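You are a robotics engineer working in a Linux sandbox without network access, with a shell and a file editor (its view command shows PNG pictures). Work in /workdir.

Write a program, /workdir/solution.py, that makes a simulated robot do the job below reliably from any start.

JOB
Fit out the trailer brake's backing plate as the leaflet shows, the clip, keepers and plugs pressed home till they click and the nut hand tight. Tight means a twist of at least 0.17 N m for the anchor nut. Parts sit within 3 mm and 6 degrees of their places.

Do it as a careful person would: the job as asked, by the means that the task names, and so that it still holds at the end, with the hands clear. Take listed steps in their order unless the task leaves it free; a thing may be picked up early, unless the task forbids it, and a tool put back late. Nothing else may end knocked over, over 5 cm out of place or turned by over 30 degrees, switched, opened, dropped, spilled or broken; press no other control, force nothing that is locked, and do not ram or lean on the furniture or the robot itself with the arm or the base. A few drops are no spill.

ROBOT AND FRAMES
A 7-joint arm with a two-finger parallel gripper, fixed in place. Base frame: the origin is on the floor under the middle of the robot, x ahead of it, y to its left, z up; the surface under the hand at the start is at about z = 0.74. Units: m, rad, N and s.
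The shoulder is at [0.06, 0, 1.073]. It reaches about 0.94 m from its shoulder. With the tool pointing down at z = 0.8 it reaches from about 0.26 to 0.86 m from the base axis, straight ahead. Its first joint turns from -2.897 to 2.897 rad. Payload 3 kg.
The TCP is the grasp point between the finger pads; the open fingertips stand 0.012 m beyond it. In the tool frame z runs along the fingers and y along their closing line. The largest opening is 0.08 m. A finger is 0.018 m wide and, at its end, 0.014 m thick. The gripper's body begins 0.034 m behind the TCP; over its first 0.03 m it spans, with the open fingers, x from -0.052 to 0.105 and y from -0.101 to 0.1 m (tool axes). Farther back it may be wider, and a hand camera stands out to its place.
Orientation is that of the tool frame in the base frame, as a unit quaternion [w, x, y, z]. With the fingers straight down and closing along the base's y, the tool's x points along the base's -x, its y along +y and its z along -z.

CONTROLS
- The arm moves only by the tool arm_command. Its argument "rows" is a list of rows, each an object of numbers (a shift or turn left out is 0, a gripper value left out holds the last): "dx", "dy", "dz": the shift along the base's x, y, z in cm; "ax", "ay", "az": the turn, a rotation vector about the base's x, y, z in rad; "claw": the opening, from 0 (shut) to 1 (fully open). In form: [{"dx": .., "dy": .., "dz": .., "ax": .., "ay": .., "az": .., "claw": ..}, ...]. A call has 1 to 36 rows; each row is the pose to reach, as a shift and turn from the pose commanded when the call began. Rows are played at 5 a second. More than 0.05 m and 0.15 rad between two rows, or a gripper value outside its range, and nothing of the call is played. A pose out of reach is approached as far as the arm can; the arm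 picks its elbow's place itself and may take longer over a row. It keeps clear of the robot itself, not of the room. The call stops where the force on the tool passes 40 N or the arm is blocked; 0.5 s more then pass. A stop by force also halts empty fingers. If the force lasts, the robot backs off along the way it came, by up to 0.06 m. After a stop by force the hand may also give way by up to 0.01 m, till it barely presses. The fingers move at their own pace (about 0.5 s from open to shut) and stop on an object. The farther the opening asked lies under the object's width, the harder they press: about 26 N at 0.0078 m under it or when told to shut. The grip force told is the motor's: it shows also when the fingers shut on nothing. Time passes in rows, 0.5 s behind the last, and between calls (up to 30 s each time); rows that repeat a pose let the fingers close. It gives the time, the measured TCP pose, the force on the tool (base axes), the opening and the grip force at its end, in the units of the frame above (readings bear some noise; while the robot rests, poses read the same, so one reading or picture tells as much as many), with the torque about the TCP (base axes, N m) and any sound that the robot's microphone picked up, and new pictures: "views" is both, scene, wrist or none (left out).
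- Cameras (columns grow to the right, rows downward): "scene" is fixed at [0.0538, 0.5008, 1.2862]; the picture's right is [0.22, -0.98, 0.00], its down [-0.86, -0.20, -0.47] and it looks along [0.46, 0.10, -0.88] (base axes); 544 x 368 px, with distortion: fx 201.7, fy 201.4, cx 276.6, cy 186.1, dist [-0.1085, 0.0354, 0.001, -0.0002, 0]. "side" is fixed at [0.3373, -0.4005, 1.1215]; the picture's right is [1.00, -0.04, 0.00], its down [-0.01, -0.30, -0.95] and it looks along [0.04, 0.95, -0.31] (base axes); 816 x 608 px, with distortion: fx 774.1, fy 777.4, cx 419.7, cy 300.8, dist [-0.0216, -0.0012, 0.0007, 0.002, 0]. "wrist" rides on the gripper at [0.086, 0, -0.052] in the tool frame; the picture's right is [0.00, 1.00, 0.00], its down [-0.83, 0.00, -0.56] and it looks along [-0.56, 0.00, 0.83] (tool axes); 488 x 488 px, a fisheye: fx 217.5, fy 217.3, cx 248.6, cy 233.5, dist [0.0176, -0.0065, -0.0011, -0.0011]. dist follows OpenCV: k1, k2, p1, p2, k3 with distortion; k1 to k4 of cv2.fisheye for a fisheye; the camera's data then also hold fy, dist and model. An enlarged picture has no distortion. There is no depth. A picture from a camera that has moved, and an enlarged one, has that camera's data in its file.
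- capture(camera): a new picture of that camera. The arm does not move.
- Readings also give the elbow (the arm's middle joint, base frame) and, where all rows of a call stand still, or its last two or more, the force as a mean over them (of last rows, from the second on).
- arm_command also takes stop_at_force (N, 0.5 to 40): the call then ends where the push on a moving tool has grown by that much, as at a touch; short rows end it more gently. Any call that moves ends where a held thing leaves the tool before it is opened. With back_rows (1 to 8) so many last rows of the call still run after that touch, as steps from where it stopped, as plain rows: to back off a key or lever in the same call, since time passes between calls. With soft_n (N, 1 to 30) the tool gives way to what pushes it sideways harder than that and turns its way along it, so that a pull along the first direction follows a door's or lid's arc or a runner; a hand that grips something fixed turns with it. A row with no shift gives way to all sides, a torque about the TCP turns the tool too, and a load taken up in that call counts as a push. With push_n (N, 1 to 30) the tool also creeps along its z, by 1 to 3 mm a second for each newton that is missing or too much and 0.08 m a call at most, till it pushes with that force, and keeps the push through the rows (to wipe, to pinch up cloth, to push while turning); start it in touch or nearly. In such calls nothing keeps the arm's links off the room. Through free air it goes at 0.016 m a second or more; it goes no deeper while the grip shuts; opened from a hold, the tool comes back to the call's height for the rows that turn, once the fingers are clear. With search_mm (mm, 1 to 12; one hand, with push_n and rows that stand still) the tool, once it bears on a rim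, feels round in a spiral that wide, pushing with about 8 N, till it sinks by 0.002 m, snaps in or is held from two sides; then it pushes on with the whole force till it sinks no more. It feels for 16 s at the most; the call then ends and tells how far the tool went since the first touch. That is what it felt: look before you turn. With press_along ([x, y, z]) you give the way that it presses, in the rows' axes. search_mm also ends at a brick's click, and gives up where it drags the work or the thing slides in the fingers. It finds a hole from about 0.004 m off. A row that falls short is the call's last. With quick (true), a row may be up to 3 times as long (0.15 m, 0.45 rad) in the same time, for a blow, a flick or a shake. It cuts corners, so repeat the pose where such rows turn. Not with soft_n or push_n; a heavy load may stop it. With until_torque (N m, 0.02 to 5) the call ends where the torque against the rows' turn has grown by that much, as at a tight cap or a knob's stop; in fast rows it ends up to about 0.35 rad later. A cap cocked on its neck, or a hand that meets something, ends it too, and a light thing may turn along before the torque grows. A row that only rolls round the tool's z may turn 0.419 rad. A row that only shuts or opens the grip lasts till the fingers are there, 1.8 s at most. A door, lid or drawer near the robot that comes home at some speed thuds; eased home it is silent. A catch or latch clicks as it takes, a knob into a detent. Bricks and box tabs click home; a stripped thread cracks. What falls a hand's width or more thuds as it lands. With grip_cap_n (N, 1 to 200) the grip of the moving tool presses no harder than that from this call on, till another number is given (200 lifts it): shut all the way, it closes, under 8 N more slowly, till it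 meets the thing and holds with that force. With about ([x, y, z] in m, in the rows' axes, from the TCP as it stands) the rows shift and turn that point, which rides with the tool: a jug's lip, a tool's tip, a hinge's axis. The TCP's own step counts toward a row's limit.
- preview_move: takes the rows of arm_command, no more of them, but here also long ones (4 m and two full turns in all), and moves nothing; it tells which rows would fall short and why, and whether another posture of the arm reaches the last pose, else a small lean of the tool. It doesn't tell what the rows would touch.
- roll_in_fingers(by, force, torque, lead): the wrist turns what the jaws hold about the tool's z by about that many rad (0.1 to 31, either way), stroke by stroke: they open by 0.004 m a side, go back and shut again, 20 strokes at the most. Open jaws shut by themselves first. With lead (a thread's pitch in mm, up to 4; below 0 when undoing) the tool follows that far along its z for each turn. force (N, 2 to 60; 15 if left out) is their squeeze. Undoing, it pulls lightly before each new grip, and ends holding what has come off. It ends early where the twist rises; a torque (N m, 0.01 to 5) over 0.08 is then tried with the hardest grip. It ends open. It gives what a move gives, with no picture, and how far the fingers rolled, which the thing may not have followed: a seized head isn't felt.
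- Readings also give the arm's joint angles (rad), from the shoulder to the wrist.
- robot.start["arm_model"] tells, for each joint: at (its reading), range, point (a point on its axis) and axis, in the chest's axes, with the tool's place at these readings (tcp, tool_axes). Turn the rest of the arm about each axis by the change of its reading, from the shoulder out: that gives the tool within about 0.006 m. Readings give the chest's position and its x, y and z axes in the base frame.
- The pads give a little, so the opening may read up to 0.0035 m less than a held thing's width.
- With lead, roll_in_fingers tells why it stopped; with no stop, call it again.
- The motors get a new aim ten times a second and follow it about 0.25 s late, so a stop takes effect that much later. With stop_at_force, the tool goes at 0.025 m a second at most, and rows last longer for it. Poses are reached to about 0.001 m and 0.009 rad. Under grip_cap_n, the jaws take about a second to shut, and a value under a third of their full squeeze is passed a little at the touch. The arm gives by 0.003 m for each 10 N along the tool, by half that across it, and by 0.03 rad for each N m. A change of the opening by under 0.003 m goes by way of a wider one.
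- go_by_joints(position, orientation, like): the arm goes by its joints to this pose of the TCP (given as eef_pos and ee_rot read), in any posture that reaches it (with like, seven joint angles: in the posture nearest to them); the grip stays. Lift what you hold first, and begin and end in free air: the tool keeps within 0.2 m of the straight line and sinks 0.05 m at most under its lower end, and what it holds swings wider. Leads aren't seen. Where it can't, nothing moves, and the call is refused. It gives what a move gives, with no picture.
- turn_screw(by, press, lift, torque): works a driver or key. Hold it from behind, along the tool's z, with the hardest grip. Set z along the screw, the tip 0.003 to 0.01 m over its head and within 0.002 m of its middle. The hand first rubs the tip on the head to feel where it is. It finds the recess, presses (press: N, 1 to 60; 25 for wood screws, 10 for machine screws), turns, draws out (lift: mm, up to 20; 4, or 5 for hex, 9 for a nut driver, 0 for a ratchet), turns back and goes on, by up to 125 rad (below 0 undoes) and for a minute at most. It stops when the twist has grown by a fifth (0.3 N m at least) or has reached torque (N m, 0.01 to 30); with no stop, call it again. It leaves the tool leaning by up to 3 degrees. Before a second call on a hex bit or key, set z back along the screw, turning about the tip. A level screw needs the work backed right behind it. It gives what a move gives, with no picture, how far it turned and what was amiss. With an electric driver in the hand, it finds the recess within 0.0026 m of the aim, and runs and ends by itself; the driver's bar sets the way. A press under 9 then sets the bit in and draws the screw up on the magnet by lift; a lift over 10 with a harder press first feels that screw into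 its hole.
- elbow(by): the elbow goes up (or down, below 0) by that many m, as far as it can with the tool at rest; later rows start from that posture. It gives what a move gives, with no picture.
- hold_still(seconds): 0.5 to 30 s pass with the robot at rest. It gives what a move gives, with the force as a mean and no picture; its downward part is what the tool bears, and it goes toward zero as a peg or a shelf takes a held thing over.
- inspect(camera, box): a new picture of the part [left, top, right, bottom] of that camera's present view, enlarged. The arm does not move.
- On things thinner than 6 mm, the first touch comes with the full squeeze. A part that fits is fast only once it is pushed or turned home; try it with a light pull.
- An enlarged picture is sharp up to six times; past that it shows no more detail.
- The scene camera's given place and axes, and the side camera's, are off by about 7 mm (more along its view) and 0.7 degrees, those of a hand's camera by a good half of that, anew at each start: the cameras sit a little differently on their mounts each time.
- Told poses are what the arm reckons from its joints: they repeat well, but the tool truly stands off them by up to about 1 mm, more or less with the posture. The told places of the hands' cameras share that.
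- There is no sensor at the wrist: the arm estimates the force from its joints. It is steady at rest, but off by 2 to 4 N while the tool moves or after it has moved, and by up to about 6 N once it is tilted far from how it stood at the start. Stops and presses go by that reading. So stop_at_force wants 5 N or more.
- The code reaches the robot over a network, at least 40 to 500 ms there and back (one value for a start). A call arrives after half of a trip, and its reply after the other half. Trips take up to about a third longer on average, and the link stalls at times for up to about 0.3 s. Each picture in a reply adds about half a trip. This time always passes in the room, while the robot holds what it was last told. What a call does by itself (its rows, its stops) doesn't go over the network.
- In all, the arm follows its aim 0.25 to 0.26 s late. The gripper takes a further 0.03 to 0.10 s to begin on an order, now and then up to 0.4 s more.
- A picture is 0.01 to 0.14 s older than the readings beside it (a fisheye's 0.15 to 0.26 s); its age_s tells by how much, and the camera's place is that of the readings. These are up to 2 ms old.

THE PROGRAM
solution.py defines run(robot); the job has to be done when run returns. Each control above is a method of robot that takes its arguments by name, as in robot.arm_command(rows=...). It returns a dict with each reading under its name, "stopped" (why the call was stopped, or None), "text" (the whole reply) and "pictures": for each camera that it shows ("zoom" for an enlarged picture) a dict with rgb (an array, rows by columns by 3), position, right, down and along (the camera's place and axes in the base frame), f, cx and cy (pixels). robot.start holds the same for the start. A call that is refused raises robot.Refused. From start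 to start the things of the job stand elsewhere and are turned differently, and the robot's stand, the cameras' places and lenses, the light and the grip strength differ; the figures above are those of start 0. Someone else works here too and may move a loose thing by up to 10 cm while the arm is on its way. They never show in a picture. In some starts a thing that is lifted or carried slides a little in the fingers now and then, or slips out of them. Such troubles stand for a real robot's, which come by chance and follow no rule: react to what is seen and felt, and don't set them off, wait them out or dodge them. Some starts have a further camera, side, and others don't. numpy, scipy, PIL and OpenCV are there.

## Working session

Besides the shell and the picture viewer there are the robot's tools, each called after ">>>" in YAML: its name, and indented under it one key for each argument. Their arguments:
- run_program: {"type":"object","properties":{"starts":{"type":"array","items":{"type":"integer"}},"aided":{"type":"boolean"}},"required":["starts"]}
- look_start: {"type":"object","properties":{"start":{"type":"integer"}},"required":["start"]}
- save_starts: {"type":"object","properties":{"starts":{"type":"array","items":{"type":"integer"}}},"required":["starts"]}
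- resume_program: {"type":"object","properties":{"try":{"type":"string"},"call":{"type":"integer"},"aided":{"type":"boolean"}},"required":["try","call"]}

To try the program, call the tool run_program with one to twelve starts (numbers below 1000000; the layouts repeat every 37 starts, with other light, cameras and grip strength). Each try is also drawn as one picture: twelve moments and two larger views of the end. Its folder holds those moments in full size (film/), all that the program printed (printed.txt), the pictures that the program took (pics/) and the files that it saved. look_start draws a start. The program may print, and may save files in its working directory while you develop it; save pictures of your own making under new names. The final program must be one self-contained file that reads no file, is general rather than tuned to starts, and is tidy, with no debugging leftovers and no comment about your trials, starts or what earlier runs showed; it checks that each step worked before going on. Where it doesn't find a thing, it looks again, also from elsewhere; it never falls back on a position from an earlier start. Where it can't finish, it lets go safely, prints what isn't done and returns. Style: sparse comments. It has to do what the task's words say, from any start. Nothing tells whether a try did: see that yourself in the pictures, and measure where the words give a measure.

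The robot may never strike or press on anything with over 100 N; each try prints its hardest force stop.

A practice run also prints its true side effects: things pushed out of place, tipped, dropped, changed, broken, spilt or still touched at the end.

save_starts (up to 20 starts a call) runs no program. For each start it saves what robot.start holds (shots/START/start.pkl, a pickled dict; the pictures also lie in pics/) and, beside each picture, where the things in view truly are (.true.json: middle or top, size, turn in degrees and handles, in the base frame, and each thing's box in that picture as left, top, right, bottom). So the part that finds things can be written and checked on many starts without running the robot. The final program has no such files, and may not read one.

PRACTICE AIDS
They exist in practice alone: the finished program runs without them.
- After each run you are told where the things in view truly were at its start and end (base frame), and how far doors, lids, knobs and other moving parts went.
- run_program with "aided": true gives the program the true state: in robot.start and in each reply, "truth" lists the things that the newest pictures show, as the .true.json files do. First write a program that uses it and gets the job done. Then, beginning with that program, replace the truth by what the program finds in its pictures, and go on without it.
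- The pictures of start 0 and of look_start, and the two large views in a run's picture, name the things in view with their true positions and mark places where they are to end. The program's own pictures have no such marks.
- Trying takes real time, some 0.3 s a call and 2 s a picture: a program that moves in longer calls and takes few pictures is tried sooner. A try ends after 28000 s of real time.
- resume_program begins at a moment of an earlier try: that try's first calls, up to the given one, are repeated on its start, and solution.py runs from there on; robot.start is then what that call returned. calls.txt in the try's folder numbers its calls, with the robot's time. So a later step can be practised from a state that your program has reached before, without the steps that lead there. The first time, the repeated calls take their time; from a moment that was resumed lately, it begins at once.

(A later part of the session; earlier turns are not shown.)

```bash
cd /workdir && sed -n 1,420p src/f_job.py
```

```text
# ---------------------------------------------------------------- the job

class Step:
    """A part's place on the plate or the lever, and the heights above it (mm) at which it meets its pins."""

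    def __init__(self, name, at, height, entries, fastening=None):
        self.kind, self.fastening, self.on_lever = KINDS[name], fastening, at == POST
        self.place = pose(np.r_[at, height] * MM, rot(np.pi / 2 * Y) if name == "adjuster" else None)
        self.entries = np.array(entries) * MM


STEPS = ([Step("lever", (0, 0), 0, (24.1, 14)), Step("green spring", POST, 14.1, (43,)),
          Step("magnet", POST, 30.2, (30.8,)), Step("clip", POST, 47.8, (10,), "press"),
          Step("brown shoe", (0, 0), 0, (39.7, 11.7)), Step("grey shoe", (0, 0), 0, (39.7, 11.7))]
         + [Step("plug", at, 10.25, (7.1,), "press") for at in SOCKETS] + [Step("adjuster", CRADLE, 18, (13.4, 6.7))]
         + [Step("seat", at, 24.6, (36.3,)) for at in HOLD_PINS]
         + [Step("red spring", at, 38.8, (30.2,)) for at in HOLD_PINS]
         + [Step("keeper", at, 55.6, (8,), "press") for at in HOLD_PINS]
         + [Step("washer", STUD, 23.8, (19.6,)), Step("nut", STUD, 31.2, (16.6,), "screw")])

PLATE_LEVEL = 0.74 + TABLE_TO_PLATE
STANDOFF = 0.045
TOUCH = 7
NUT_LEAD, NUT_TORQUE = 1.3, 0.32


class Stuck(Exception):
    """The job can't go on."""


class Job:
    def __init__(self, robot):
        self.robot, self.arm = robot, Arm(robot)
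        self.bench = self.planner = None
        self.held = self.hold = self.width = None
        self.lever = np.eye(4)
        self.surveys, self.mislaid = 0, False

    # ------------------------------------------------------------ getting about

    def outline(self):
        """Points on the hand and on what it holds."""
        hand = hand_points(FULLY_OPEN, 0.04, 0)[0]
        return hand if self.held is None else np.vstack([hand, apply(self.hold, self.held.kind.sparse)])

    def travel(self, T, claw=None):
        """Goes to T over the top of everything, and no higher than need be with a small part. True if the arm got there."""
        arm, points, obstacles = self.arm, self.outline(), Obstacles(self.bench, self.held)
        if self.held is None:
            arm.raise_elbow()
        low = self.held is not None and self.held.kind.round
        levels = [(level, level) for level in np.arange(0.075, 0.34, 0.025)]
        if low:
            levels += [(first, last) for last in np.arange(0.02, 0.1, 0.01) for first in (0.02, last)]

        def lowest(P):
            return P[2, 3] + (points @ P[2, :3]).min() - self.bench.plate[2, 3]

        def raised(P, level):
            return arm.within_reach(shifted(P, (level - lowest(P)) * Z)) if lowest(P) < level else P

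        for first, last in sorted(set(levels), key=lambda level: level[0] + 2 * level[1]):
            corners = [raised(arm.aim, first), raised(T, last)]
            way = arm.route(corners, 0.012 if low else 0.025, 0.15)
            way = way[next(k for k, P in enumerate(way) if P is corners[0]):]
            if all(lowest(P) > (0.015 if low else 0.06) and obstacles.depth(P, points, 3) < -0.005 for P in way):
                break
        log("level", first, last) if low else None  # dev
        corners = [P for P in [corners[0]] * low + corners if P is not arm.aim and P is not T]
        if arm.go(*corners, T, rest=1, claw=claw):
            return True
        log("travel failed", arm.stopped)  # dev
        if "left the tool" not in str(arm.stopped):
            self.planner.failed.append(T)
        return False

    def slide(self, T, zones=(0,), force=TOUCH):
        """Goes straight to T till something is touched, slowly at these distances from T."""
        start = self.arm.aim
        way = difference(start, T)
        left, poses = norm(way[:3]), []
        while left > 0:
            left = max(0, left - (1 * MM if any(-3 * MM < left - zone < 4.5 * MM for zone in zones) else 3.5 * MM))
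            poses.append(nudged(T, way * left / norm(way[:3])))
        return self.arm.play(poses, touching=True, stop_at_force=force)

    def back_out(self, distance=STANDOFF):
        self.arm.go(*(shifted(self.arm.aim, d * way_out(self.arm.aim)) for d in (min(0.01, distance / 2), distance)),
                    step=0.012, rest=1)

    # ------------------------------------------------------------ looking

    def find_plate(self):
        arm = self.arm
        for toward, out in ((0.65, 0.5), (0.3, 0.55), (1.0, 0.55), (0.65, 0.62), (-0.2, 0.5), (1.5, 0.5)):
            arm.go(pose(arm.shoulder * [1, 1, 0] + out * heading(toward) + 1.08 * Z,
                        attitude(toward, 0.3 * heading(toward + np.pi / 2))), rest=1)
            found = blue_centre(arm.picture(), PLATE_LEVEL - 3 * MM)
            if found is None:
                continue
            plate = pose(np.r_[found[0][:2], PLATE_LEVEL], rot((found[1] - np.pi / 2) * Z))
            views = []
            for yaw, tilt, distance, slant in ((-1.5, 0, 0.27, 0.35), (-0.6, 0.3, 0.25, 0.1), (0.4, 0, 0.26, 0.45),
                                               (1.4, -0.25, 0.3, 0.55), (2.2, 0.2, 0.26, 0.15), (3.1, 0, 0.27, 0.35)):
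                T = viewpoint(plate[:3, 3], distance, slant, bearing(plate[:3, 3] - arm.shoulder) + yaw, tilt)
                arm.go(arm.within_reach(T), rest=1)
                views.append(arm.picture(apply(plate, [0.135 * heading(a) for a in np.arange(8) * np.pi / 4])))
            stages = ([(PLATE_CENTRE, r) for r in (30, 16, 8, 4)] + [(PLATE_ROUGHLY, r) for r in (8, 5, 3)]
                      + [(PLATE, r) for r in (5, 4, 3, 2, 2)])
            plate, mount_error = fit_plate_and_mount(views, plate, np.eye(4), stages)
            if np.mean([support(view, PLATE, plate)[0] for view in views]) > 0.5:
                arm.mount_error, arm.white = mount_error, plate_grey(views, plate)
                return plate, views
        raise Stuck("the backing plate was not found")

    def sweep(self, plate, along, across):
        """Pictures of the whole bench from a row of places."""
        arm, views = self.arm, []
        for u in along + np.linspace(-0.37, 0.43, 5):
            options = [viewpoint(apply(plate, [u, across, TABLE]), 0.35, slant, bearing(-plate[:3, 0]), tilt)
                       for slant, tilt in ((0.1, 0.25), (0.2, 0.1), (0.3, 0), (0.45, -0.15), (0, 0.4), (-0.2, 0.5))]
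            T = next((T for T in options if arm.reaches(T, 0.01)), arm.within_reach(options[0]))
            if self.bench:
                self.travel(T, FULLY_OPEN)
            else:
                arm.go(T, rest=1)
            views.append(arm.picture())
            for vs in ((-0.25, 0.04), (0.0, 0.29)):
                views.append(arm.picture(apply(plate, [(u + du, v, TABLE) for du in (-0.12, 0.12) for v in vs])))
        return views

    def get_bearings(self):
        plate, close = self.find_plate()
        views = self.sweep(plate, 0, 0)
        plate, self.arm.mount_error = fit_plate_and_mount(close + [v for v in views[3:12] if v.dist is None], plate,
                                                          self.arm.mount_error, [(PLATE, r) for r in (3, 2, 2)])
        for view in views:
            view.cam = view.told @ self.arm.mount_error
        self.bench = Bench(plate)
        self.planner = Planner(self.arm, self.bench)
        self.bench.leaflet = find_leaflet(self.bench, views)
        self.bench.chart()
        take_stock(self.bench, views)
        log("plate", plate[:3, 3] / MM, difference(self.arm.mount_error, np.eye(4)) / MM, self.bench.leaflet is not None)  # dev
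        log_stock(self.bench)  # dev

    def plate_moved(self, wide):
        wide.blockers = [(p.kind.shape, p.T) for p in self.bench.parts if p.fitted or p is self.held]
        return self.bench.follow_plate(wide)

    def search_plate(self, kind):
        """Looks for a part that has fallen among the fitted ones."""
        arm, bench, views = self.arm, self.bench, []
        rim = apply(bench.plate, [PLATE_RADIUS * heading(a) + 0.02 * Z for a in np.arange(8) * np.pi / 4])
        for turn in (-2.1, 0, 2.1):
            over = apply(bench.plate, 0.045 * heading(turn + self.surveys))
            options = [viewpoint(over, 0.27, 0, bearing(over - arm.shoulder) + yaw, tilt)
                       for tilt in (0.3, 0.2, 0.45) for yaw in (0, 3.1, 1.5, -1.5)]
            if self.travel(next((T for T in options if arm.reaches(T, 0.01)), arm.within_reach(options[0])), FULLY_OPEN):
                if not views:
                    self.plate_moved(arm.picture())
                views.append(arm.picture(rim))
        keep("plate", views, self, kind.name)  # dev
        found = []
        for part in find_on_plate(bench, views, kind):
            log("on plate", bench.local(part.centre) / MM, tilt_of(part.T), part.quality)  # dev
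            bench.parts.append(part)
            if self.examine(part):
                bench.parts.remove(part)
                found.append(part)
                if part.quality > 0.6:
                    break
        bench.parts += sorted(found, key=lambda part: -part.quality)[:1]

    def survey(self, kind):
        """Takes stock anew, and searches the plate as well if a part of this kind is missing."""
        self.surveys, self.mislaid = self.surveys + 1, False
        along, across = ((0.07, 0.04), (0, 0), (-0.07, -0.08))[self.surveys % 3]
        views = self.sweep(self.bench.frame, along, across)
        keep("survey", views, self)  # dev
        take_stock(self.bench, views)
        for part in [p for p in self.bench.parts if p.kind is kind and not p.confirmed and p.quality < 0.65]:
            self.examine(part)
        if self.bench.missing(kind):
            self.search_plate(kind)
        log_stock(self.bench)  # dev

    def viewpoints(self, part):
        """Two tool poses from which a part shows well, from different sides."""
        arm, kind, centre = self.arm, part.kind, part.centre
        obstacles, hand = Obstacles(self.bench), self.outline()
        others = Obstacles(self.bench, part)
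        marks = apply(part.T, kind.sparse[::12]) + 3 * MM * Z
        usual = 0.55 - 2 * kind.radius
        options = []
        for yaw, slant, tilt, farther in itertools.product(np.radians(np.arange(0, 360, 20)), (0, 0.25, -0.3),
                                                           (0, -0.25, -0.5, 0.25), (1, 1.35)):
            distance = farther * (0.17 + 0.8 * kind.radius)
            T = viewpoint(centre, distance, usual + slant, yaw, tilt)
            if -0.1 < usual + slant + tilt < 0.85 - kind.radius / distance and arm.reaches(T, 0.012):
                eye = arm.camera(T)[:3, 3]
                sight = self.bench.local(marks[:, None] + np.linspace(0.02, 0.6, 40)[:, None] * (eye - marks)[:, None])
                blocked = (others.heights[cells(sight)] > sight[..., 2]).any(1).mean()
                sway, roll = arm.posture(T)[2:]
                options.append((2 * blocked + 0.5 * abs(tilt) + abs(slant) + farther + 0.2 * abs(sway), roll,
                                unit(eye - centre), T))
        chosen, roll, first = [], arm.roll, None
        for _ in range(2):
            options.sort(key=lambda o: o[0] + 0.07 * abs(o[1] - roll) + (
                0 if first is None else 3 * max(0, 1.3 * usual - angle_between(o[2], first))))
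            for _, roll, first, T in options:
                if obstacles.depth(T, hand, 3) < -0.008:
                    chosen.append(T)
                    break
        return chosen

    def picture_of(self, part, margin):
        view = self.arm.picture(apply(part.T, part.kind.sparse), margin)
        view.blockers = self.bench.blockers(part.centre, part)
        return view

    def examine(self, part):
        """Looks closely at a part and corrects its kind and pose. Gives the pictures, or None if it isn't there."""
        views = [self.picture_of(part, part.play + 0.008) for T in self.viewpoints(part) if self.travel(T, FULLY_OPEN)]
        self.bench.parts.remove(part)
        names = next(names for names in RIVALS if part.kind.name in names)
        kinds = [part.kind] + [KINDS[name] for name in names if name != part.kind.name and KINDS[name].count > sum(
            p.kind.name == name and (p.fitted or p.confirmed) for p in self.bench.parts)
            and not self.bench.on_plate(part.centre, 0.01)]
        if not views:
            return None
        results = [recognise(self.bench, views, kind, part.centre, part.play, fine=True) for kind in kinds]
        found = max(results, key=lambda found: found.quality + 0.02 * (found.kind is part.kind))
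        keep("examine", views, self, part.kind.name, part.T, found.kind.name, found.T)  # dev
        log("examine", part.kind.name, [(r.kind.name, round(r.quality, 2)) for r in results], "moved",  # dev
            (found.centre - part.centre) / MM, "tilt", tilt_of(found.T), "gap", self.bench.gap(found.kind, found.T) / MM)  # dev
        if found.quality < self.bench.convincing(found):
            return None
        part.kind, part.T, part.quality, part.confirmed, part.play = found.kind, found.T, found.quality, True, found.play
        self.bench.parts.append(part)
        return views

    def find(self, kind):
        """A loose part of this kind and close pictures of it."""
        bench = self.bench
        if abs(self.arm.twist) > 1.7:
            toward = bearing(bench.plate[:3, 3] - self.arm.shoulder)
            if self.travel(pose(self.arm.shoulder + 0.52 * heading(toward) - 0.06 * Z, attitude(toward + 0.8))):
                self.arm.untwist()
                log("untwisted", self.arm.twist)  # dev
        for look in range(4):
            if look or self.mislaid:
                self.survey(kind)
            loose = [p for p in bench.parts if p.kind is kind and not p.fitted]
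            loose.sort(key=lambda p: norm(p.centre - self.arm.shoulder) + 0.2 * p.tries - 0.5 * bench.on_plate(p.centre))
            for part in loose:
                views = self.examine(part)
                if not views:
                    break
                if part.kind is kind:
                    return part, views
        raise Stuck(f"no {kind.name} was found")

    # ------------------------------------------------------------ taking up and setting down

    def take(self, part, views, reach):
        """Grasps a part. True if it is between the fingers."""
        arm, kind = self.arm, part.kind
        T = part.T @ reach.before
        if not self.travel(shifted(T, STANDOFF * way_out(T)), reach.opening):
            self.planner.failed.append(T)
            return False
        view = self.picture_of(part, 0.008)
        fit = polish([view], kind, part.T, [0.002] * 3 + [0.0005] * 3, 0.4 * kind.scale)
        quality = Judge(self.bench, view, kind, part.centre, 0).rate(fit)
        astray = norm(np.cross(fit[:3, 3] - part.T[:3, 3], unit(part.centre - view.cam[:3, 3])))
        keep("pregrasp", [view], self, kind.name, part.T, fit)  # dev
        log("pregrasp", round(quality, 2), "shift", (fit[:3, 3] - part.T[:3, 3]) / MM, "astray", astray / MM,  # dev
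            "tool tilt", tilt_of(T @ FLIPPED), "hold", inv(reach.after)[:3, 3] / MM, "open", reach.opening / MM)  # dev
        if quality > 0.7 * CONVINCING and astray < 2 * MM:
            part.T = polish(views + [view, view], kind, part.T, [0.001] * 3 + [0.0005] * 3, 0.4 * kind.scale)
        elif not part.doubted:
            part.doubted = True  # Moved, or only hidden from here: the next close look tells.
            return False
        part.doubted = False
        T = part.T @ reach.before
        arm.go(shifted(T, 0.028 * way_out(T)), step=0.01)
        arm.aim = arm.at
        self.slide(T)
        miss = difference(arm.at, T)
        if norm(miss[:3]) < 2.5 * MM:
            if arm.stopped:
                arm.go(shifted(arm.at, 0.6 * MM * way_out(T)))
            arm.grip(0)
            log("gripped", miss / MM, arm.opening / MM, reach.width / MM, arm.force)  # dev
            if -4.5 * MM < arm.opening - reach.width < 2.5 * MM:
                self.held, self.width, self.hold = part, reach.width, inv(reach.after)
                return True
            arm.grip(reach.opening)
        log("take failed", miss / MM, arm.stopped)  # dev
        self.planner.failed.append(T)
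        self.back_out()
        return False

    def lift(self):
        rises = (2, 6, 11, 18, 26, 33, 36, 36) if self.held.kind.round else (2, 6, 11, 18, 28, 40, 52, 60, 62, 62)
        self.arm.play([shifted(self.arm.aim, rise * MM * Z) for rise in rises])
        return self.look_in_hand() is not None

    def still_held(self):
        arm = self.arm
        if self.held and (arm.squeeze < 5 or "left the tool" in str(arm.stopped)):
            arm.wait(1.0)
        if self.held and arm.opening < max(self.width - 12 * MM, 1.5 * MM):
            log("lost", self.held.kind.name, self.bench.local(arm.at[:3, 3]) / MM)  # dev
            self.bench.parts.remove(self.held)
            self.held, self.mislaid = None, True
        return self.held is not None

    def look_in_hand(self, also=()):
        """Measures how the part sits in the fingers. Gives the picture, or None if the part is gone."""
        if not self.still_held():
            return None
        arm, part, kind = self.arm, self.held, self.held.kind
        view = arm.picture(np.vstack([apply(arm.at @ self.hold, kind.sparse), *also]), 0.009)
        view.hand = hand_shape(self.width + 1.5 * MM), view.tool
        part.T, quality = find_in_hand(self.bench, view, kind, self.hold)
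        keep("in hand", [view], self, kind.name, view.tool @ self.hold, part.T)  # dev
        log("in hand", round(quality, 2), difference(inv(view.tool) @ part.T, self.hold) / MM, arm.opening / MM)  # dev
        self.hold = inv(view.tool) @ part.T
        return view

    def let_go(self, opening):
        part, self.held = self.held, None
        part.T = self.arm.at @ self.hold
        self.arm.grip(max(opening, self.arm.opening + 6.3 * MM * (self.arm.squeeze > 5)))
        self.back_out()
        return part

    def leave(self, opening):
        """Lets the held part go on the table."""
        part = self.let_go(opening)
        rest = at_rest(part.kind, part.T)
        part.T, part.confirmed = shifted(rest, -self.bench.gap(part.kind, rest) * Z), False

    def draw(self, reach, T, lift):
        """Draws the grasped part along to T, so low that it can't fall."""
        arm, level = self.arm, self.arm.at[2, 3]
        arm.go(shifted(arm.aim, lift * Z), step=0.004)
        arm.aim = arm.at
        arrived = self.slide(shifted(T, (level + lift - T[2, 3]) * Z), (), 15)
        self.slide(shifted(arm.aim, ((T[2, 3] if arrived else level) - arm.aim[2, 3]) * Z), force=10)
        log("drawn", lift / MM, difference(arm.at, T) / MM, arm.stopped, arm.opening / MM)  # dev
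        if self.still_held():
            self.hold = inv(reach.before)
            self.leave(reach.opening)

    def shove(self, part):
        """Moves a part that can't be grasped to a freer place, with the shut fingers."""
        arm, plan = self.arm, self.planner.shoving(part)
        log("nudge", plan and (plan[1], self.bench.plate[:3, :3].T @ plan[2] / MM, tilt_of(plan[0] @ FLIPPED)))  # dev
        if plan is None:
            return
        T, pressing, shift = plan
        self.planner.failed.append(T)
        if self.travel(shifted(T, 0.025 * Z), 0):
            arm.home_in(shifted(T, 0.02 * Z))
            self.slide(shifted(T, -2.5 * MM * pressing * Z), (2.5 * MM * pressing,), 9)
            log("nudge down", difference(arm.at, T) / MM, arm.stopped)  # dev
            if arm.at[2, 3] < T[2, 3] + 2.5 * MM:
                self.slide(shifted(arm.aim, shift + 3 * MM * unit(shift)), (), 15)
                log("nudge along", difference(arm.at, T) / MM, arm.stopped)  # dev
                gone = max(0, unit(shift) @ (arm.at[:3, 3] - T[:3, 3]) - 3 * MM) * (0.5 if pressing else 0.8)
                part.T, part.confirmed, part.play = shifted(part.T, gone * unit(shift)), False, 0.016
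                part.T = shifted(part.T, -max(0, self.bench.gap(part.kind, part.T)) * Z)
            self.back_out()

    def set_down(self):
        """Sets the held part down on a free spot, as near upright as the grasp allows."""
        arm, part, planner = self.arm, self.held, self.planner
        obstacles = Obstacles(self.bench, part)
        for allowed in (4 * MM, 8 * MM, 15 * MM, 30 * MM):
            spots = planner.free_spots(obstacles, part.kind, part.centre)
            _, T, opening = planner.laying(obstacles, spots, part.kind, inv(self.hold), self.width)
            if T is None and spots:
                T, opening = pose(spots[0], attitude(bearing(spots[0] - arm.shoulder))), self.width + 8 * MM
                T = shifted(T, (obstacles.depth(T, self.outline()) + 0.5 * MM) * Z)
            if T is None:
                break
            log("set down", self.bench.local(T[:3, 3]) / MM, "tool", tilt_of(T @ FLIPPED), "part", tilt_of(T @ self.hold))  # dev
            arrived = self.travel(shifted(T, 0.025 * Z))
            if not self.still_held():
                return
            if arrived:
                arm.aim = arm.at
                self.slide(shifted(T, -0.7 * MM * Z), (1.5 * MM,))
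                log("  down", difference(arm.at, T) / MM, arm.stopped)  # dev
                if arm.at[2, 3] < T[2, 3] + allowed:
                    self.leave(opening)
                    return
            planner.failed.append(T)
        raise Stuck(f"the {part.kind.name} could not be set down")

    # ------------------------------------------------------------ fitting

    def goal(self, step, plate=None):
        plate = self.bench.plate if plate is None else plate
        return plate @ (self.lever if step.on_lever else np.eye(4)) @ step.place

    def sight_goal(self, step, views):
        """The step's place as these pictures show it."""
        lever = KINDS["lever"]
        fitted = [p for p in self.bench.parts if p.fitted or p is self.held]
        for view in views:
            view.blockers = [(p.kind.shape, p.T) for p in fitted]
        plate = self.bench.plate
        sigma = [1 * MM] * 3 + [0.002, 0.002, 0.003]
        plate = refine(views[:1], PLATE, plate, (4, 3, 2), sigma)
```

```bash
cd /workdir && sed -n 420,620p src/f_job.py
```

```text
        plate = refine(views[:1], PLATE, plate, (4, 3, 2), sigma)
        plate = refine(views, PLATE, plate, (6, 4, 3), sigma, self.bench.plate)
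        if step.on_lever:
            for view in views:
                view.blockers = [(p.kind.shape, p.T) for p in fitted if p.kind is not lever] + [(PLATE_FITTINGS, plate)]
            sigma = [0.5 * MM, 0.5 * MM, 0.02 * MM, 0.0002, 0.0002, 0.008]
            self.lever = inv(plate) @ refine(views, lever.shape, plate @ self.lever, (8, 5, 3, 3), sigma)
        keep("sight", views, self, plate)  # dev
        log("sight", difference(plate, self.bench.plate) / MM,  # dev
            *(["post", apply(self.lever, np.r_[POST, 0] * MM) / MM] if step.on_lever else []))  # dev
        return self.goal(step, plate)

    def plan_placing(self, step):
        """The tool's pose for letting go in the step's place, the opening, and how far the part then drops."""
        part, goal = self.held, self.goal(step)
        obstacles = self.planner.around_goal(part, goal)
        for early in (0, 1 * MM, 2.5 * MM):
            _, T, opening = self.planner.placing(obstacles, part.kind, shifted(goal, early * Z), inv(self.hold), self.width)
            if T is not None:
                return shifted(T, -early * Z), opening, early
        return None

    def lower(self, step, T, early):
        """Slides the held part down over its pins. True if it got far enough for what follows."""
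        arm, entry = self.arm, step.entries[0]
        enough = {"press": entry - 1.5 * MM, "screw": entry - 2.5 * MM, None: early + 2.5 * MM}[step.fastening]
        before = np.inf
        for force in (TOUCH, 11, 11, 11):
            arm.aim = arm.at
            self.slide(shifted(T, (early or -1 * MM) * Z), np.r_[step.entries + 1 * MM - early, 1 * MM], force)
            short = arm.at[2, 3] - T[2, 3]
            log("inserted", difference(arm.at, T) / MM, arm.stopped, arm.force)  # dev
            if short < enough or short > before - 1.5 * MM or not self.still_held():
                break
            before = short
        return short < enough

    def feel_for_hole(self, T):
        """Rubs the held part round on its pin till it sinks. Gives T, shifted to where it did."""
        arm = self.arm
        arm.play([arm.aim] * 2, touching=True, push_n=8, search_mm=4, press_along=[0, 0, -1])
        arm.aim = arm.at
        log("felt", difference(arm.at, T) / MM, arm.stopped, arm.force)  # dev
        return shifted(T, (arm.at[:3, 3] - T[:3, 3]) * [1, 1, 0])

    def press_home(self, T):
        """Pushes the held part down till it clicks."""
        arm = self.arm
        for depth, force in ((6 * MM, 24), (10 * MM, 34)):
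            if not arm.clicked:
                self.slide(shifted(T, -depth * Z), np.arange(4) * 0.005, force)
                log("pressed", force, difference(arm.at, T) / MM, arm.stopped, arm.force, arm.clicked)  # dev
                arm.go(arm.at)
        return arm.clicked

    def insert(self, step):
        """Brings the held part into its place. Gives the tool's pose for that place and the opening, or None."""
        arm, entry = self.arm, step.entries[0]
        for attempt in range(4):
            plan = self.plan_placing(step)
            if plan is None:
                return None
            T, opening, early = plan
            hover = shifted(T, (entry + 7 * MM) * Z)
            if attempt and norm(difference(hover, arm.aim)) < 0.1:
                arrived = arm.go(hover, step=0.01, rest=1)
            else:
                arrived = self.travel(hover)
            before = self.hold
            close = self.look_in_hand([self.goal(step)[:3, 3] + entry * Z] * step.kind.round)
            if close is None:
                return None
            if not arrived:
                self.planner.failed.append(T)
            if not arrived or norm(difference(self.hold, before) * [1, 1, 1, 0.03, 0.03, 0.03]) > 3 * MM:
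                continue
            wide = arm.picture()
            wide.hand = close.hand
            if self.plate_moved(wide):
                continue
            T = matched(step.kind, self.sight_goal(step, [wide, close]), T @ self.hold) @ inv(self.hold)
            arm.home_in(shifted(T, (entry + 3 * MM) * Z))
            log("aligned", difference(arm.at, shifted(T, (entry + 3 * MM) * Z)) / MM, "early", early)  # dev
            if not self.still_held():
                return None
            arm.clicked = False
            down = self.lower(step, T, early)
            if not down and attempt and self.still_held():
                T = self.feel_for_hole(T)
                down = self.lower(step, T, early)
            if down and (step.fastening != "press" or self.press_home(T)):
                return (T, opening) if self.still_held() else None
            if not self.still_held():
                return None
            self.slide(shifted(arm.at, (T[2, 3] + entry + 7 * MM - arm.at[2, 3]) * Z), (), 14)
            if down and arm.stopped and arm.at[2, 3] < T[2, 3] + 1.5 * MM:
                return T, opening
        return None

    def screw_down(self, T):
        """Turns the nut down till it is tight. A nut that is tight from the first stroke isn't felt, so it is eased off."""
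        arm = self.arm
        for by, force in ((15, 15), (15, 15), (25, 15), (-2, 40), (25, 25), (-2, 40), (25, 25)):
            arm.read(self.robot.roll_in_fingers(by=by, force=force, lead=np.sign(by).item() * NUT_LEAD, torque=NUT_TORQUE))
            arm.aim = arm.at
            log("rolled", by, difference(arm.at, T) / MM, arm.stopped)  # dev
            if by > 0 and "torque asked" in str(arm.stopped):
                return True
            if arm.at[2, 3] < T[2, 3] - 4 * MM:
                break
        return False

    def seen_in_place(self, part, step):
        """Whether a picture shows the part that was let go in its place."""
        kind, goal = part.kind, self.goal(step)
        part.T = matched(kind, goal, part.T)
        view = self.picture_of(part, 0.012)
        judge, sharp = Judge(self.bench, view, kind, part.centre, 0), 0.4 * kind.scale
        fits = [polish([view], kind, part.T @ spun(spin), [1 * MM] * 3 + [0.01, 0.01, 0.01 + 0.1 * kind.round], sharp)
                for spin in ((0, 0.26, 0.52, 0.78) if kind.name == "nut" else (0,))]
        fit = max(fits, key=judge.rate)
        edges = support(view.facing(part.centre, 1.3 * kind.radius, sharp), kind.shape, fit)[0]
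        keep("check", [view], self, kind.name, part.T, fit)  # dev
        log("check", round(judge.rate(fit), 2), round(edges, 2), difference(fit, part.T) / MM)  # dev
        return judge.rate(fit) + edges > 0.68 and sits_at(kind, goal, fit)

    def attempt(self, step, part, views):
        """Takes a part, and fits it or sets it down more handily. True once it is fitted."""
        if step.fastening is None and sits_at(step.kind, self.goal(step), part.T):
            return True
        tucked_under = part.kind.round and part.tries < 5 and self.bench.gap(part.kind, part.T) < -6 * MM
        reach = None if tucked_under else self.planner.direct(part, self.goal(step))
        direct = reach is not None
        reach = None if tucked_under else reach or self.planner.indirect(part)
        drawable = reach and not (direct or part.kind.round or self.bench.on_plate(part.centre, 0.05))
        way = drawable and self.planner.drawing(part, reach)
        if reach is None or not self.take(part, views, reach):
            log("no take", reach is not None)  # dev
            part.tries += 1
            if reach is None and part.tries == 1:
                self.mislaid = True
            elif reach is None:
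                self.shove(part)
            return False
        if way:
            self.draw(reach, *way)
            return False
        seated = self.insert(step) if self.lift() and direct else None
        if seated is None:
            if self.still_held():
                self.set_down()
            return False
        T, opening = seated
        tight = step.fastening != "screw" or self.screw_down(T)
        self.let_go(opening)
        if not tight:
            raise Stuck("the nut did not come tight")
        in_place = step.fastening == "press" or self.seen_in_place(part, step)
        if step.fastening == "screw" and not in_place:
            if not any(self.travel(view, FULLY_OPEN) and self.seen_in_place(part, step) for view in self.viewpoints(part)):
                raise Stuck("the nut is tight, but was not seen on its seat")
            return True
        return in_place

    def fit(self, step):
        for _ in range(16):
            part, views = self.find(step.kind)
            if self.attempt(step, part, views):
                part.T, part.fitted = matched(step.kind, self.goal(step), part.T), True
                self.bench.chart()
                return
        raise Stuck(f"the {step.kind.name} could not be fitted")

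    def withdraw(self):
        """Sets down what is held and takes the hand clear."""
        arm = self.arm
        if self.still_held():
            self.set_down()
        if self.bench:
            over = apply(self.bench.plate, [0, -0.16, 0.26])
            self.travel(pose(over, attitude(yaw_and_lean(arm.aim[:3, :3])[0])), FULLY_OPEN)


def run(robot):
    job, left = Job(robot), list(STEPS)
    try:
        job.get_bearings()
        while left:
            job.fit(left[0])
            left.pop(0)
    except (Stuck, robot.Refused) as trouble:
        print(f"Stopped: {trouble}. Not done: {', '.join(step.kind.name for step in left)}.")
    try:
        job.withdraw()
    except (Stuck, robot.Refused) as trouble:
        print(f"The hand is not clear: {trouble}.")
```

```bash
cd /workdir && cat src/a_geo.py
```

```text
"""Fits out the trailer brake's backing plate, guided by the wrist camera."""
import functools
import itertools

import cv2
import numpy as np
from scipy.spatial import ConvexHull
from scipy.spatial.transform import Rotation

MM = 1e-3
X, Y, Z = np.eye(3)


# ---------------------------------------------------------------- poses

def rot(vec):
    return cv2.Rodrigues(np.asarray(vec, float))[0]


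def rotvec(R):
    return Rotation.from_matrix(R).as_rotvec()


def pose(p=(0, 0, 0), R=None):
    T = np.eye(4)
    T[:3, 3] = p
    if R is not None:
        T[:3, :3] = R
    return T


def inv(T):
    return pose(-T[:3, :3].T @ T[:3, 3], T[:3, :3].T)


def apply(T, points):
    return np.asarray(points, float) @ T[:3, :3].T + T[:3, 3]


def shifted(T, by):
    return pose(T[:3, 3] + by, T[:3, :3])


def nudged(T, x):
    """T shifted by x[:3] and turned about its own origin by x[3:], in the outer axes."""
    return pose(T[:3, 3] + x[:3], rot(x[3:]) @ T[:3, :3])


def difference(T, T0):
    return np.r_[T[:3, 3] - T0[:3, 3], rotvec(T[:3, :3] @ T0[:3, :3].T)]


def norm(v):
    return np.linalg.norm(v, axis=-1)


def unit(v):
    return v / np.maximum(norm(v), 1e-12)[..., None]


def heading(angle):
    return np.array([np.cos(angle), np.sin(angle), 0.0])


def bearing(v):
    return np.arctan2(v[1], v[0])


def wrap(angle):
    return (angle + np.pi) % (2 * np.pi) - np.pi


def angle_between(a, b):
    return np.arctan2(norm(np.cross(a, b)), np.dot(a, b))


def swing(a, b):
    """The shortest rotation that takes direction a to direction b."""
    axis = np.cross(a, b)
    if norm(axis) < 1e-9:
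        axis = np.cross(a, X if abs(a[0]) < 0.9 else Y)
    return rot(unit(axis) * angle_between(a, b))


# ---------------------------------------------------------------- shapes

class Shape:
    """A mesh of quads with the edges that can show in a picture."""

    def __init__(self, pieces, materials="steel"):
        self.materials = set(materials.split())
        verts, quads, edges, sides, lines = [], [], [], [], []
        nv = nq = 0
        for v, q, drawn in pieces:
            keep = norm(np.cross(v[q[:, 2]] - v[q[:, 0]], v[q[:, 3]] - v[q[:, 1]])) > 1e-14
            q = q[keep]
            owners = {}
            for i, quad in enumerate(q.tolist()):
                for a, b in zip(quad, quad[1:] + quad[:1]):
                    owners.setdefault((min(a, b), max(a, b)), []).append(i)
            for (a, b), faces in owners.items():
                edges.append((a + nv, b + nv))
                sides.append((faces[0] + nq, faces[-1] + nq))
                lines.append(drawn(a, b))
            verts.append(v)
            quads.append(q + nv)
            nv, nq = nv + len(v), nq + len(q)
        self.verts, self.quads = np.vstack(verts), np.vstack(quads)
        self.edges, self.sides, self.lines = np.array(edges), np.array(sides), np.array(lines)
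        corner = self.verts[self.quads]
        self.normals = unit(np.cross(corner[:, 2] - corner[:, 0], corner[:, 3] - corner[:, 1]))
        self.offsets = (self.normals * corner[:, 0]).sum(1)

    def facing(self, eye):
        return self.normals @ eye > self.offsets

    def cloud(self, gap):
        """Points spread over the surface, at most gap apart."""
        points = []
        for a, b, c, d in self.verts[self.quads]:
            s = np.linspace(0, 1, int(max(norm(b - a), norm(c - d)) / gap) + 2)[:, None, None]
            t = np.linspace(0, 1, int(max(norm(d - a), norm(c - b)) / gap) + 2)[None, :, None]
            points.append(((a + s * (b - a)) * (1 - t) + (d + s * (c - d)) * t).reshape(-1, 3))
        points = np.vstack(points)
        return points[np.unique(np.round(points / (0.7 * gap)), axis=0, return_index=True)[1]]


def lathe(profile, at=(0, 0), n=32, arc=None, smooth=False):
    """A counter-clockwise (radius, height) outline in mm, turned about z; arc is in degrees."""
    profile = np.array(profile, float)
    m = len(profile)
    angles = np.radians(np.linspace(*(arc or (0, 360)), n + 1))[:n + bool(arc)]
    v = np.array([[at[0] + r * np.cos(a), at[1] + r * np.sin(a), z] for a in angles for r, z in profile])
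    k = len(angles)
    q = [(i * m + j, (i + 1) % k * m + j, (i + 1) % k * m + (j + 1) % m, i * m + (j + 1) % m)
         for i in range(n) for j in range(m)]
    if arc:
        q += [(0, 1, 2, 3), (n * m + 3, n * m + 2, n * m + 1, n * m)]

    def drawn(a, b):
        if a // m != b // m:
            return not smooth
        return a // m in (0, n) if arc else n <= 6 and profile[a % m, 1] != profile[b % m, 1]
    return v * MM, np.array(q), drawn


def ring(inner, outer, low, high, **how):
    return lathe([(inner, low), (outer, low), (outer, high), (inner, high)], **how)


def rod(radius, low, high, chamfer=0.0, **how):
    top = [(radius, high - chamfer), (radius - chamfer, high)] if chamfer else [(radius, high)]
    return lathe([(0, low), (radius, low)] + top + [(0, high)], **how)


def block(xs, ys, zs):
    v = np.array([(x, y, z) for x in sorted(xs) for y in sorted(ys) for z in sorted(zs)], float)
    q = [(0, 1, 3, 2), (4, 6, 7, 5), (0, 4, 5, 1), (2, 3, 7, 6), (0, 2, 6, 4), (1, 5, 7, 3)]
    return v * MM, np.array(q), lambda a, b: True


def moved(T, pieces):
    return [(apply(T, v), q, drawn) for v, q, drawn in pieces]


# ---------------------------------------------------------------- pictures and fitting

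class View:
    """A wrist picture with the camera's told pose."""

    def __init__(self, picture):
        self.rgb = np.asarray(picture["rgb"])
        axes = np.array([picture["right"], picture["down"], picture["along"]], float).T
        self.told = pose(picture["position"], Rotation.from_matrix(axes).as_matrix())
        self.focal = np.array([picture["f"], picture.get("fy", picture["f"])])
        self.centre = np.array([picture["cx"], picture["cy"]], float)
        self.dist = np.array(picture["dist"][:4]) if picture.get("model") == "fisheye" else None
        self.size = np.array(self.rgb.shape[1::-1])
        self.cam = self.told
        self.known = np.ones(self.size[::-1], bool)
        self.white = np.full(3, 128.0)
        self.hand = self.covered = None
        self.blockers = []
        self.blurred = {}

    def pixels(self, c):
        """Pixel places of points given in the camera's frame."""
        if self.dist is None:
            return c[..., :2] / np.maximum(c[..., 2:], 1e-4) * self.focal + self.centre
        r = norm(c[..., :2])
        a = np.arctan2(r, c[..., 2])
        bent = a * (1 + a ** 2 * np.polyval(self.dist[::-1], np.minimum(a, 1.3) ** 2))
        return c[..., :2] * (bent / np.maximum(r, 1e-9))[..., None] * self.focal + self.centre

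    def project(self, points):
        return self.pixels(apply(inv(self.cam), points))

    def rays(self, px):
        m = (np.asarray(px, float) - self.centre) / self.focal
        if self.dist is not None:
            bent = np.maximum(norm(m), 1e-9)
            a = bent
            for _ in range(5):
                a = bent / (1 + a ** 2 * np.polyval(self.dist[::-1], np.minimum(a, 1.3) ** 2))
            m = m * (np.tan(np.minimum(a, 1.4)) / bent)[..., None]
        return unit(np.concatenate([m, np.ones_like(m[..., :1])], -1)) @ self.cam[:3, :3].T

    def on_level(self, px, z):
        d = self.rays(px)
        return self.cam[:3, 3] + d * ((z - self.cam[2, 3]) / np.minimum(d[..., 2:], -1e-3))

    def inside(self, px, margin=3):
        return ((px > margin) & (px < self.size - 1 - margin)).all(-1)

    def tones(self, blur):
        if blur not in self.blurred:
            self.blurred[blur] = np.log(cv2.GaussianBlur(self.rgb.astype(np.float32), (0, 0), blur) + 12)
        return self.blurred[blur]

    def sees(self, points, margin=3):
        """Which points lie in the picture and not behind the hand."""
        local = apply(inv(self.cam), points)
        px = self.pixels(local)
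        if self.covered is None:
            hand = silhouette(self, *self.hand) if self.hand else np.zeros(self.size[::-1], bool)
            self.covered = cv2.dilate(hand.astype(np.uint8), np.ones((7, 7)))
        free = sample(self.covered, px.reshape(1, -1, 2) if px.ndim < 3 else px).reshape(px.shape[:-1]) == 0
        return self.inside(px, margin) & (local[..., 2] > 0.4 * norm(local)) & free

    def facing(self, centre, radius, scale):
        """The view turned straight at a point and resampled to scale metres a pixel."""
        ray = centre - self.cam[:3, 3]
        R = swing(self.cam[:3, 2], ray) @ self.cam[:3, :3]
        half = int(radius / scale)
        grid = np.mgrid[-half:half + 1, -half:half + 1][::-1].transpose(1, 2, 0) * scale
        px = self.project(centre + grid @ R[:, :2].T)
        shrink = norm(px[half, half + 1] - px[half, half])
        source = cv2.GaussianBlur(self.rgb, (0, 0), 0.4 * shrink) if shrink > 1.5 else self.rgb
        view = View(dict(rgb=sample(source, px), position=self.cam[:3, 3], right=R[:, 0], down=R[:, 1],
                         along=R[:, 2], f=norm(ray) / scale, cx=half, cy=half))
        view.hand, view.blockers, view.white = self.hand, self.blockers, self.white
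        view.known = self.inside(px, 1)
        return view


def sample(image, px):
    px = px.astype(np.float32)
    return cv2.remap(image, px[..., 0], px[..., 1], cv2.INTER_LINEAR, borderMode=cv2.BORDER_REPLICATE)


def hidden(points, shape, T, slack=0.5 * MM):
    """Which points the shape at T hides from an eye at the origin."""
    front = shape.facing(inv(T)[:3, 3])
    corners = apply(T, shape.verts)[shape.quads[front]]
    ahead = corners[..., 2].max(1) > 2 * MM
    corners, normals = corners[ahead], shape.normals[front][ahead] @ T[:3, :3].T
    flat = corners[..., :2] / np.maximum(corners[..., 2:], 1 * MM)
    p = points[:, :2] / np.maximum(points[:, 2:], 1 * MM)
    low, high = flat.min(1), flat.max(1)
    i, j = np.nonzero((p[:, :1] > low[:, 0]) & (p[:, :1] < high[:, 0])
                      & (p[:, 1:] > low[:, 1]) & (p[:, 1:] < high[:, 1]))
    spoke = flat[j] - p[i, None]
    onward = np.roll(spoke, -1, 1)
    within = (spoke[..., 0] * onward[..., 1] - spoke[..., 1] * onward[..., 0] <= 1e-14).all(1)
    behind = ((corners[j, 0] - points[i]) * normals[j]).sum(1) > 0.2 * slack
    result = np.zeros(len(points), bool)
    result[i[within & behind]] = True
    return result


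def outline(view, shape, T, spacing):
    """Visible points on the shape's edges, in its own frame: edge numbers and fractions."""
    C = inv(view.cam) @ T
    front = shape.facing(inv(C)[:3, 3])[shape.sides]
    index = np.nonzero((front[:, 0] != front[:, 1]) | (shape.lines & front[:, 0]))[0]
    ends = apply(C, shape.verts)[shape.edges[index]]
    px = view.pixels(ends)
    length = np.minimum(norm(px[:, 1] - px[:, 0]), 1500) * (ends[..., 2].min(1) > 5 * MM)
    total = np.cumsum(length)
    marks = np.arange(spacing / 2, total[-1], spacing)
    k = np.searchsorted(total, marks)
    t = 1 - (total[k] - marks) / length[k]
    points = ends[k, 0] + t[:, None] * (ends[k, 1] - ends[k, 0])
    px = view.pixels(points)
    keep = np.nonzero(view.inside(px))[0]
    keep = keep[view.known[px[keep, 1].astype(int), px[keep, 0].astype(int)]]
    for other, place in [(shape, T)] + [view.hand] * bool(view.hand) + view.blockers:
        keep = keep[~hidden(points[keep], other, inv(view.cam) @ place)]
    return index[k[keep]], t[keep]


def edge_points(shape, index, t):
    a, b = shape.verts[shape.edges[index, 0]], shape.verts[shape.edges[index, 1]]
    return a + t[:, None] * (b - a), unit(b - a)


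def edge_pixels(view, T, points, tangents):
    px = view.project(apply(T, points))
    along = unit(view.project(apply(T, points + 0.1 * MM * tangents)) - px)
    return px, along[:, ::-1] * [-1, 1]


def contrast(view, px, normal, steps, blur):
    """The strength of the picture's edges across each normal, at the given offsets."""
    image = view.tones(blur)
    spots = px[:, None] + normal[:, None] * steps[None, :, None]
    across, along = normal[:, None] * blur, normal[:, None, ::-1] * [-1, 1] * blur
    rise = sum(sample(image, spots + across + s * along) - sample(image, spots - across + s * along)
               for s in (-1.5, 0, 1.5)) / 3
    drift = sample(image, spots + along) - sample(image, spots - along)
    grey = rise.mean(-1, keepdims=True)
    strength = np.sqrt(grey[..., 0] ** 2 + 3 * ((rise - grey) ** 2).sum(-1))
    return np.maximum(strength - 0.7 * np.abs(drift.mean(-1)), 0)


def match_edges(view, px, normal, reach):
    """For each point, the offset to the likeliest edge within reach, and its weight."""
    blur = 0.8 if reach <= 5 else 1.3 if reach <= 12 else 2.2
    steps = np.arange(-reach, reach + 0.01, blur * 0.625)
    s = contrast(view, px, normal, steps, blur)
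    mid = s[:, 1:-1]
    worth = mid / (mid + 0.08) * ((mid >= s[:, :-2]) & (mid >= s[:, 2:]))
    k = (worth * np.exp(-0.8 * (steps[1:-1] / reach) ** 2)).argmax(1)
    rows = np.arange(len(px))
    left, top, right = s[rows, k], s[rows, k + 1], s[rows, k + 2]
    between = np.clip(0.5 * (right - left) / np.maximum(2 * top - left - right, 1e-6), -0.5, 0.5)
    return steps[k + 1] + between * (steps[1] - steps[0]), worth[rows, k] ** 2


def edge_terms(view, shape, T, reach, spacing=4.0, with_camera=False):
    """Edge offsets in pixels, their weights, and how they change with the pose (and camera)."""
    points, tangents = edge_points(shape, *outline(view, shape, T, spacing))
    if len(points) < 4:
        return np.zeros(0), np.zeros(0), np.zeros((0, 12 if with_camera else 6))
    px, normal = edge_pixels(view, T, points, tangents)
    offset, weight = match_edges(view, px, normal, reach)
    tiny = 1e-5 * np.eye(6)
    frames = [inv(view.cam) @ nudged(T, e) for e in tiny]
    if with_camera:
        frames += [inv(view.cam @ nudged(np.eye(4), e)) @ T for e in tiny]
    slopes = [((view.pixels(apply(C, points)) - px) * normal).sum(1) / 1e-5 for C in frames]
    return offset, weight, np.array(slopes).T


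def in_axes(T, sigma):
    """The spread of a pose, given along the axes of T."""
    return np.kron(np.eye(2), T[:3, :3]) * sigma


def robust_step(terms, reach, strayed, sigma):
    offset, weight, J = (np.concatenate(t) for t in zip(*terms))
    root = np.diag(sigma) if np.ndim(sigma) == 1 else sigma
    firmness = np.linalg.inv(root @ root.T)
    step = np.zeros(J.shape[1])
    for k in range(5):
        w = 0.25 * weight / (1 + ((offset - J @ step) / (0.3 * reach)) ** 2) ** (1 + k // 3)
        w /= max(1.0, reach / 4) ** 2
        step = np.linalg.solve((J.T * w) @ J + firmness, J.T @ (w * offset) - firmness @ strayed)
    return step


def refine(views, shape, T, reaches, sigma, prior=None, spacing=4.0):
    """The pose near T that lays the shape's edges on the pictures' edges."""
    prior = T if prior is None else prior
    for reach in reaches:
        terms = [edge_terms(v, shape, T, reach, spacing) for v in views]
        T = nudged(T, robust_step(terms, reach, difference(T, prior), sigma))
    return T


def support(view, shape, T, slack=1.5):
    """The share of the shape's visible edges that the picture shows, and their number."""
    points, tangents = edge_points(shape, *outline(view, shape, T, 3.0))
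    if len(points) < 8:
        return 0.0, 0
    px, normal = edge_pixels(view, T, points, tangents)
    steps = np.arange(-12, 13) * 0.25 * slack
    s = contrast(view, px, normal, steps, 1.0)
    near = s[:, 8:17].max(1)
    lift = np.maximum(near - 0.6 * np.minimum(s[:, :3].mean(1), s[:, -3:].mean(1)), 0)
    peaked = np.minimum(near / np.maximum(s.max(1), 1e-6), 1) ** 2
    return float((peaked * lift ** 2 / (lift ** 2 + 0.04 ** 2)).mean()), len(points)


def silhouette(view, shape, T, frontal=0.0):
    """The mask of the pixels that the shape covers; with frontal, only by faces turned that much to the camera."""
    C = inv(view.cam) @ T
    eye = inv(C)[:3, 3]
    corners = apply(C, shape.verts)[shape.quads[shape.normals @ eye - shape.offsets > frontal * norm(eye)]]
    corners = corners[corners[..., 2].min(1) > 2 * MM]
    mask = np.zeros(view.size[::-1], np.uint8)
    for quad in np.round(np.clip(view.pixels(corners), -4000, 4000) * 8).astype(np.int32):
        cv2.fillConvexPoly(mask, quad, 1, shift=3)
    return mask > 0
```

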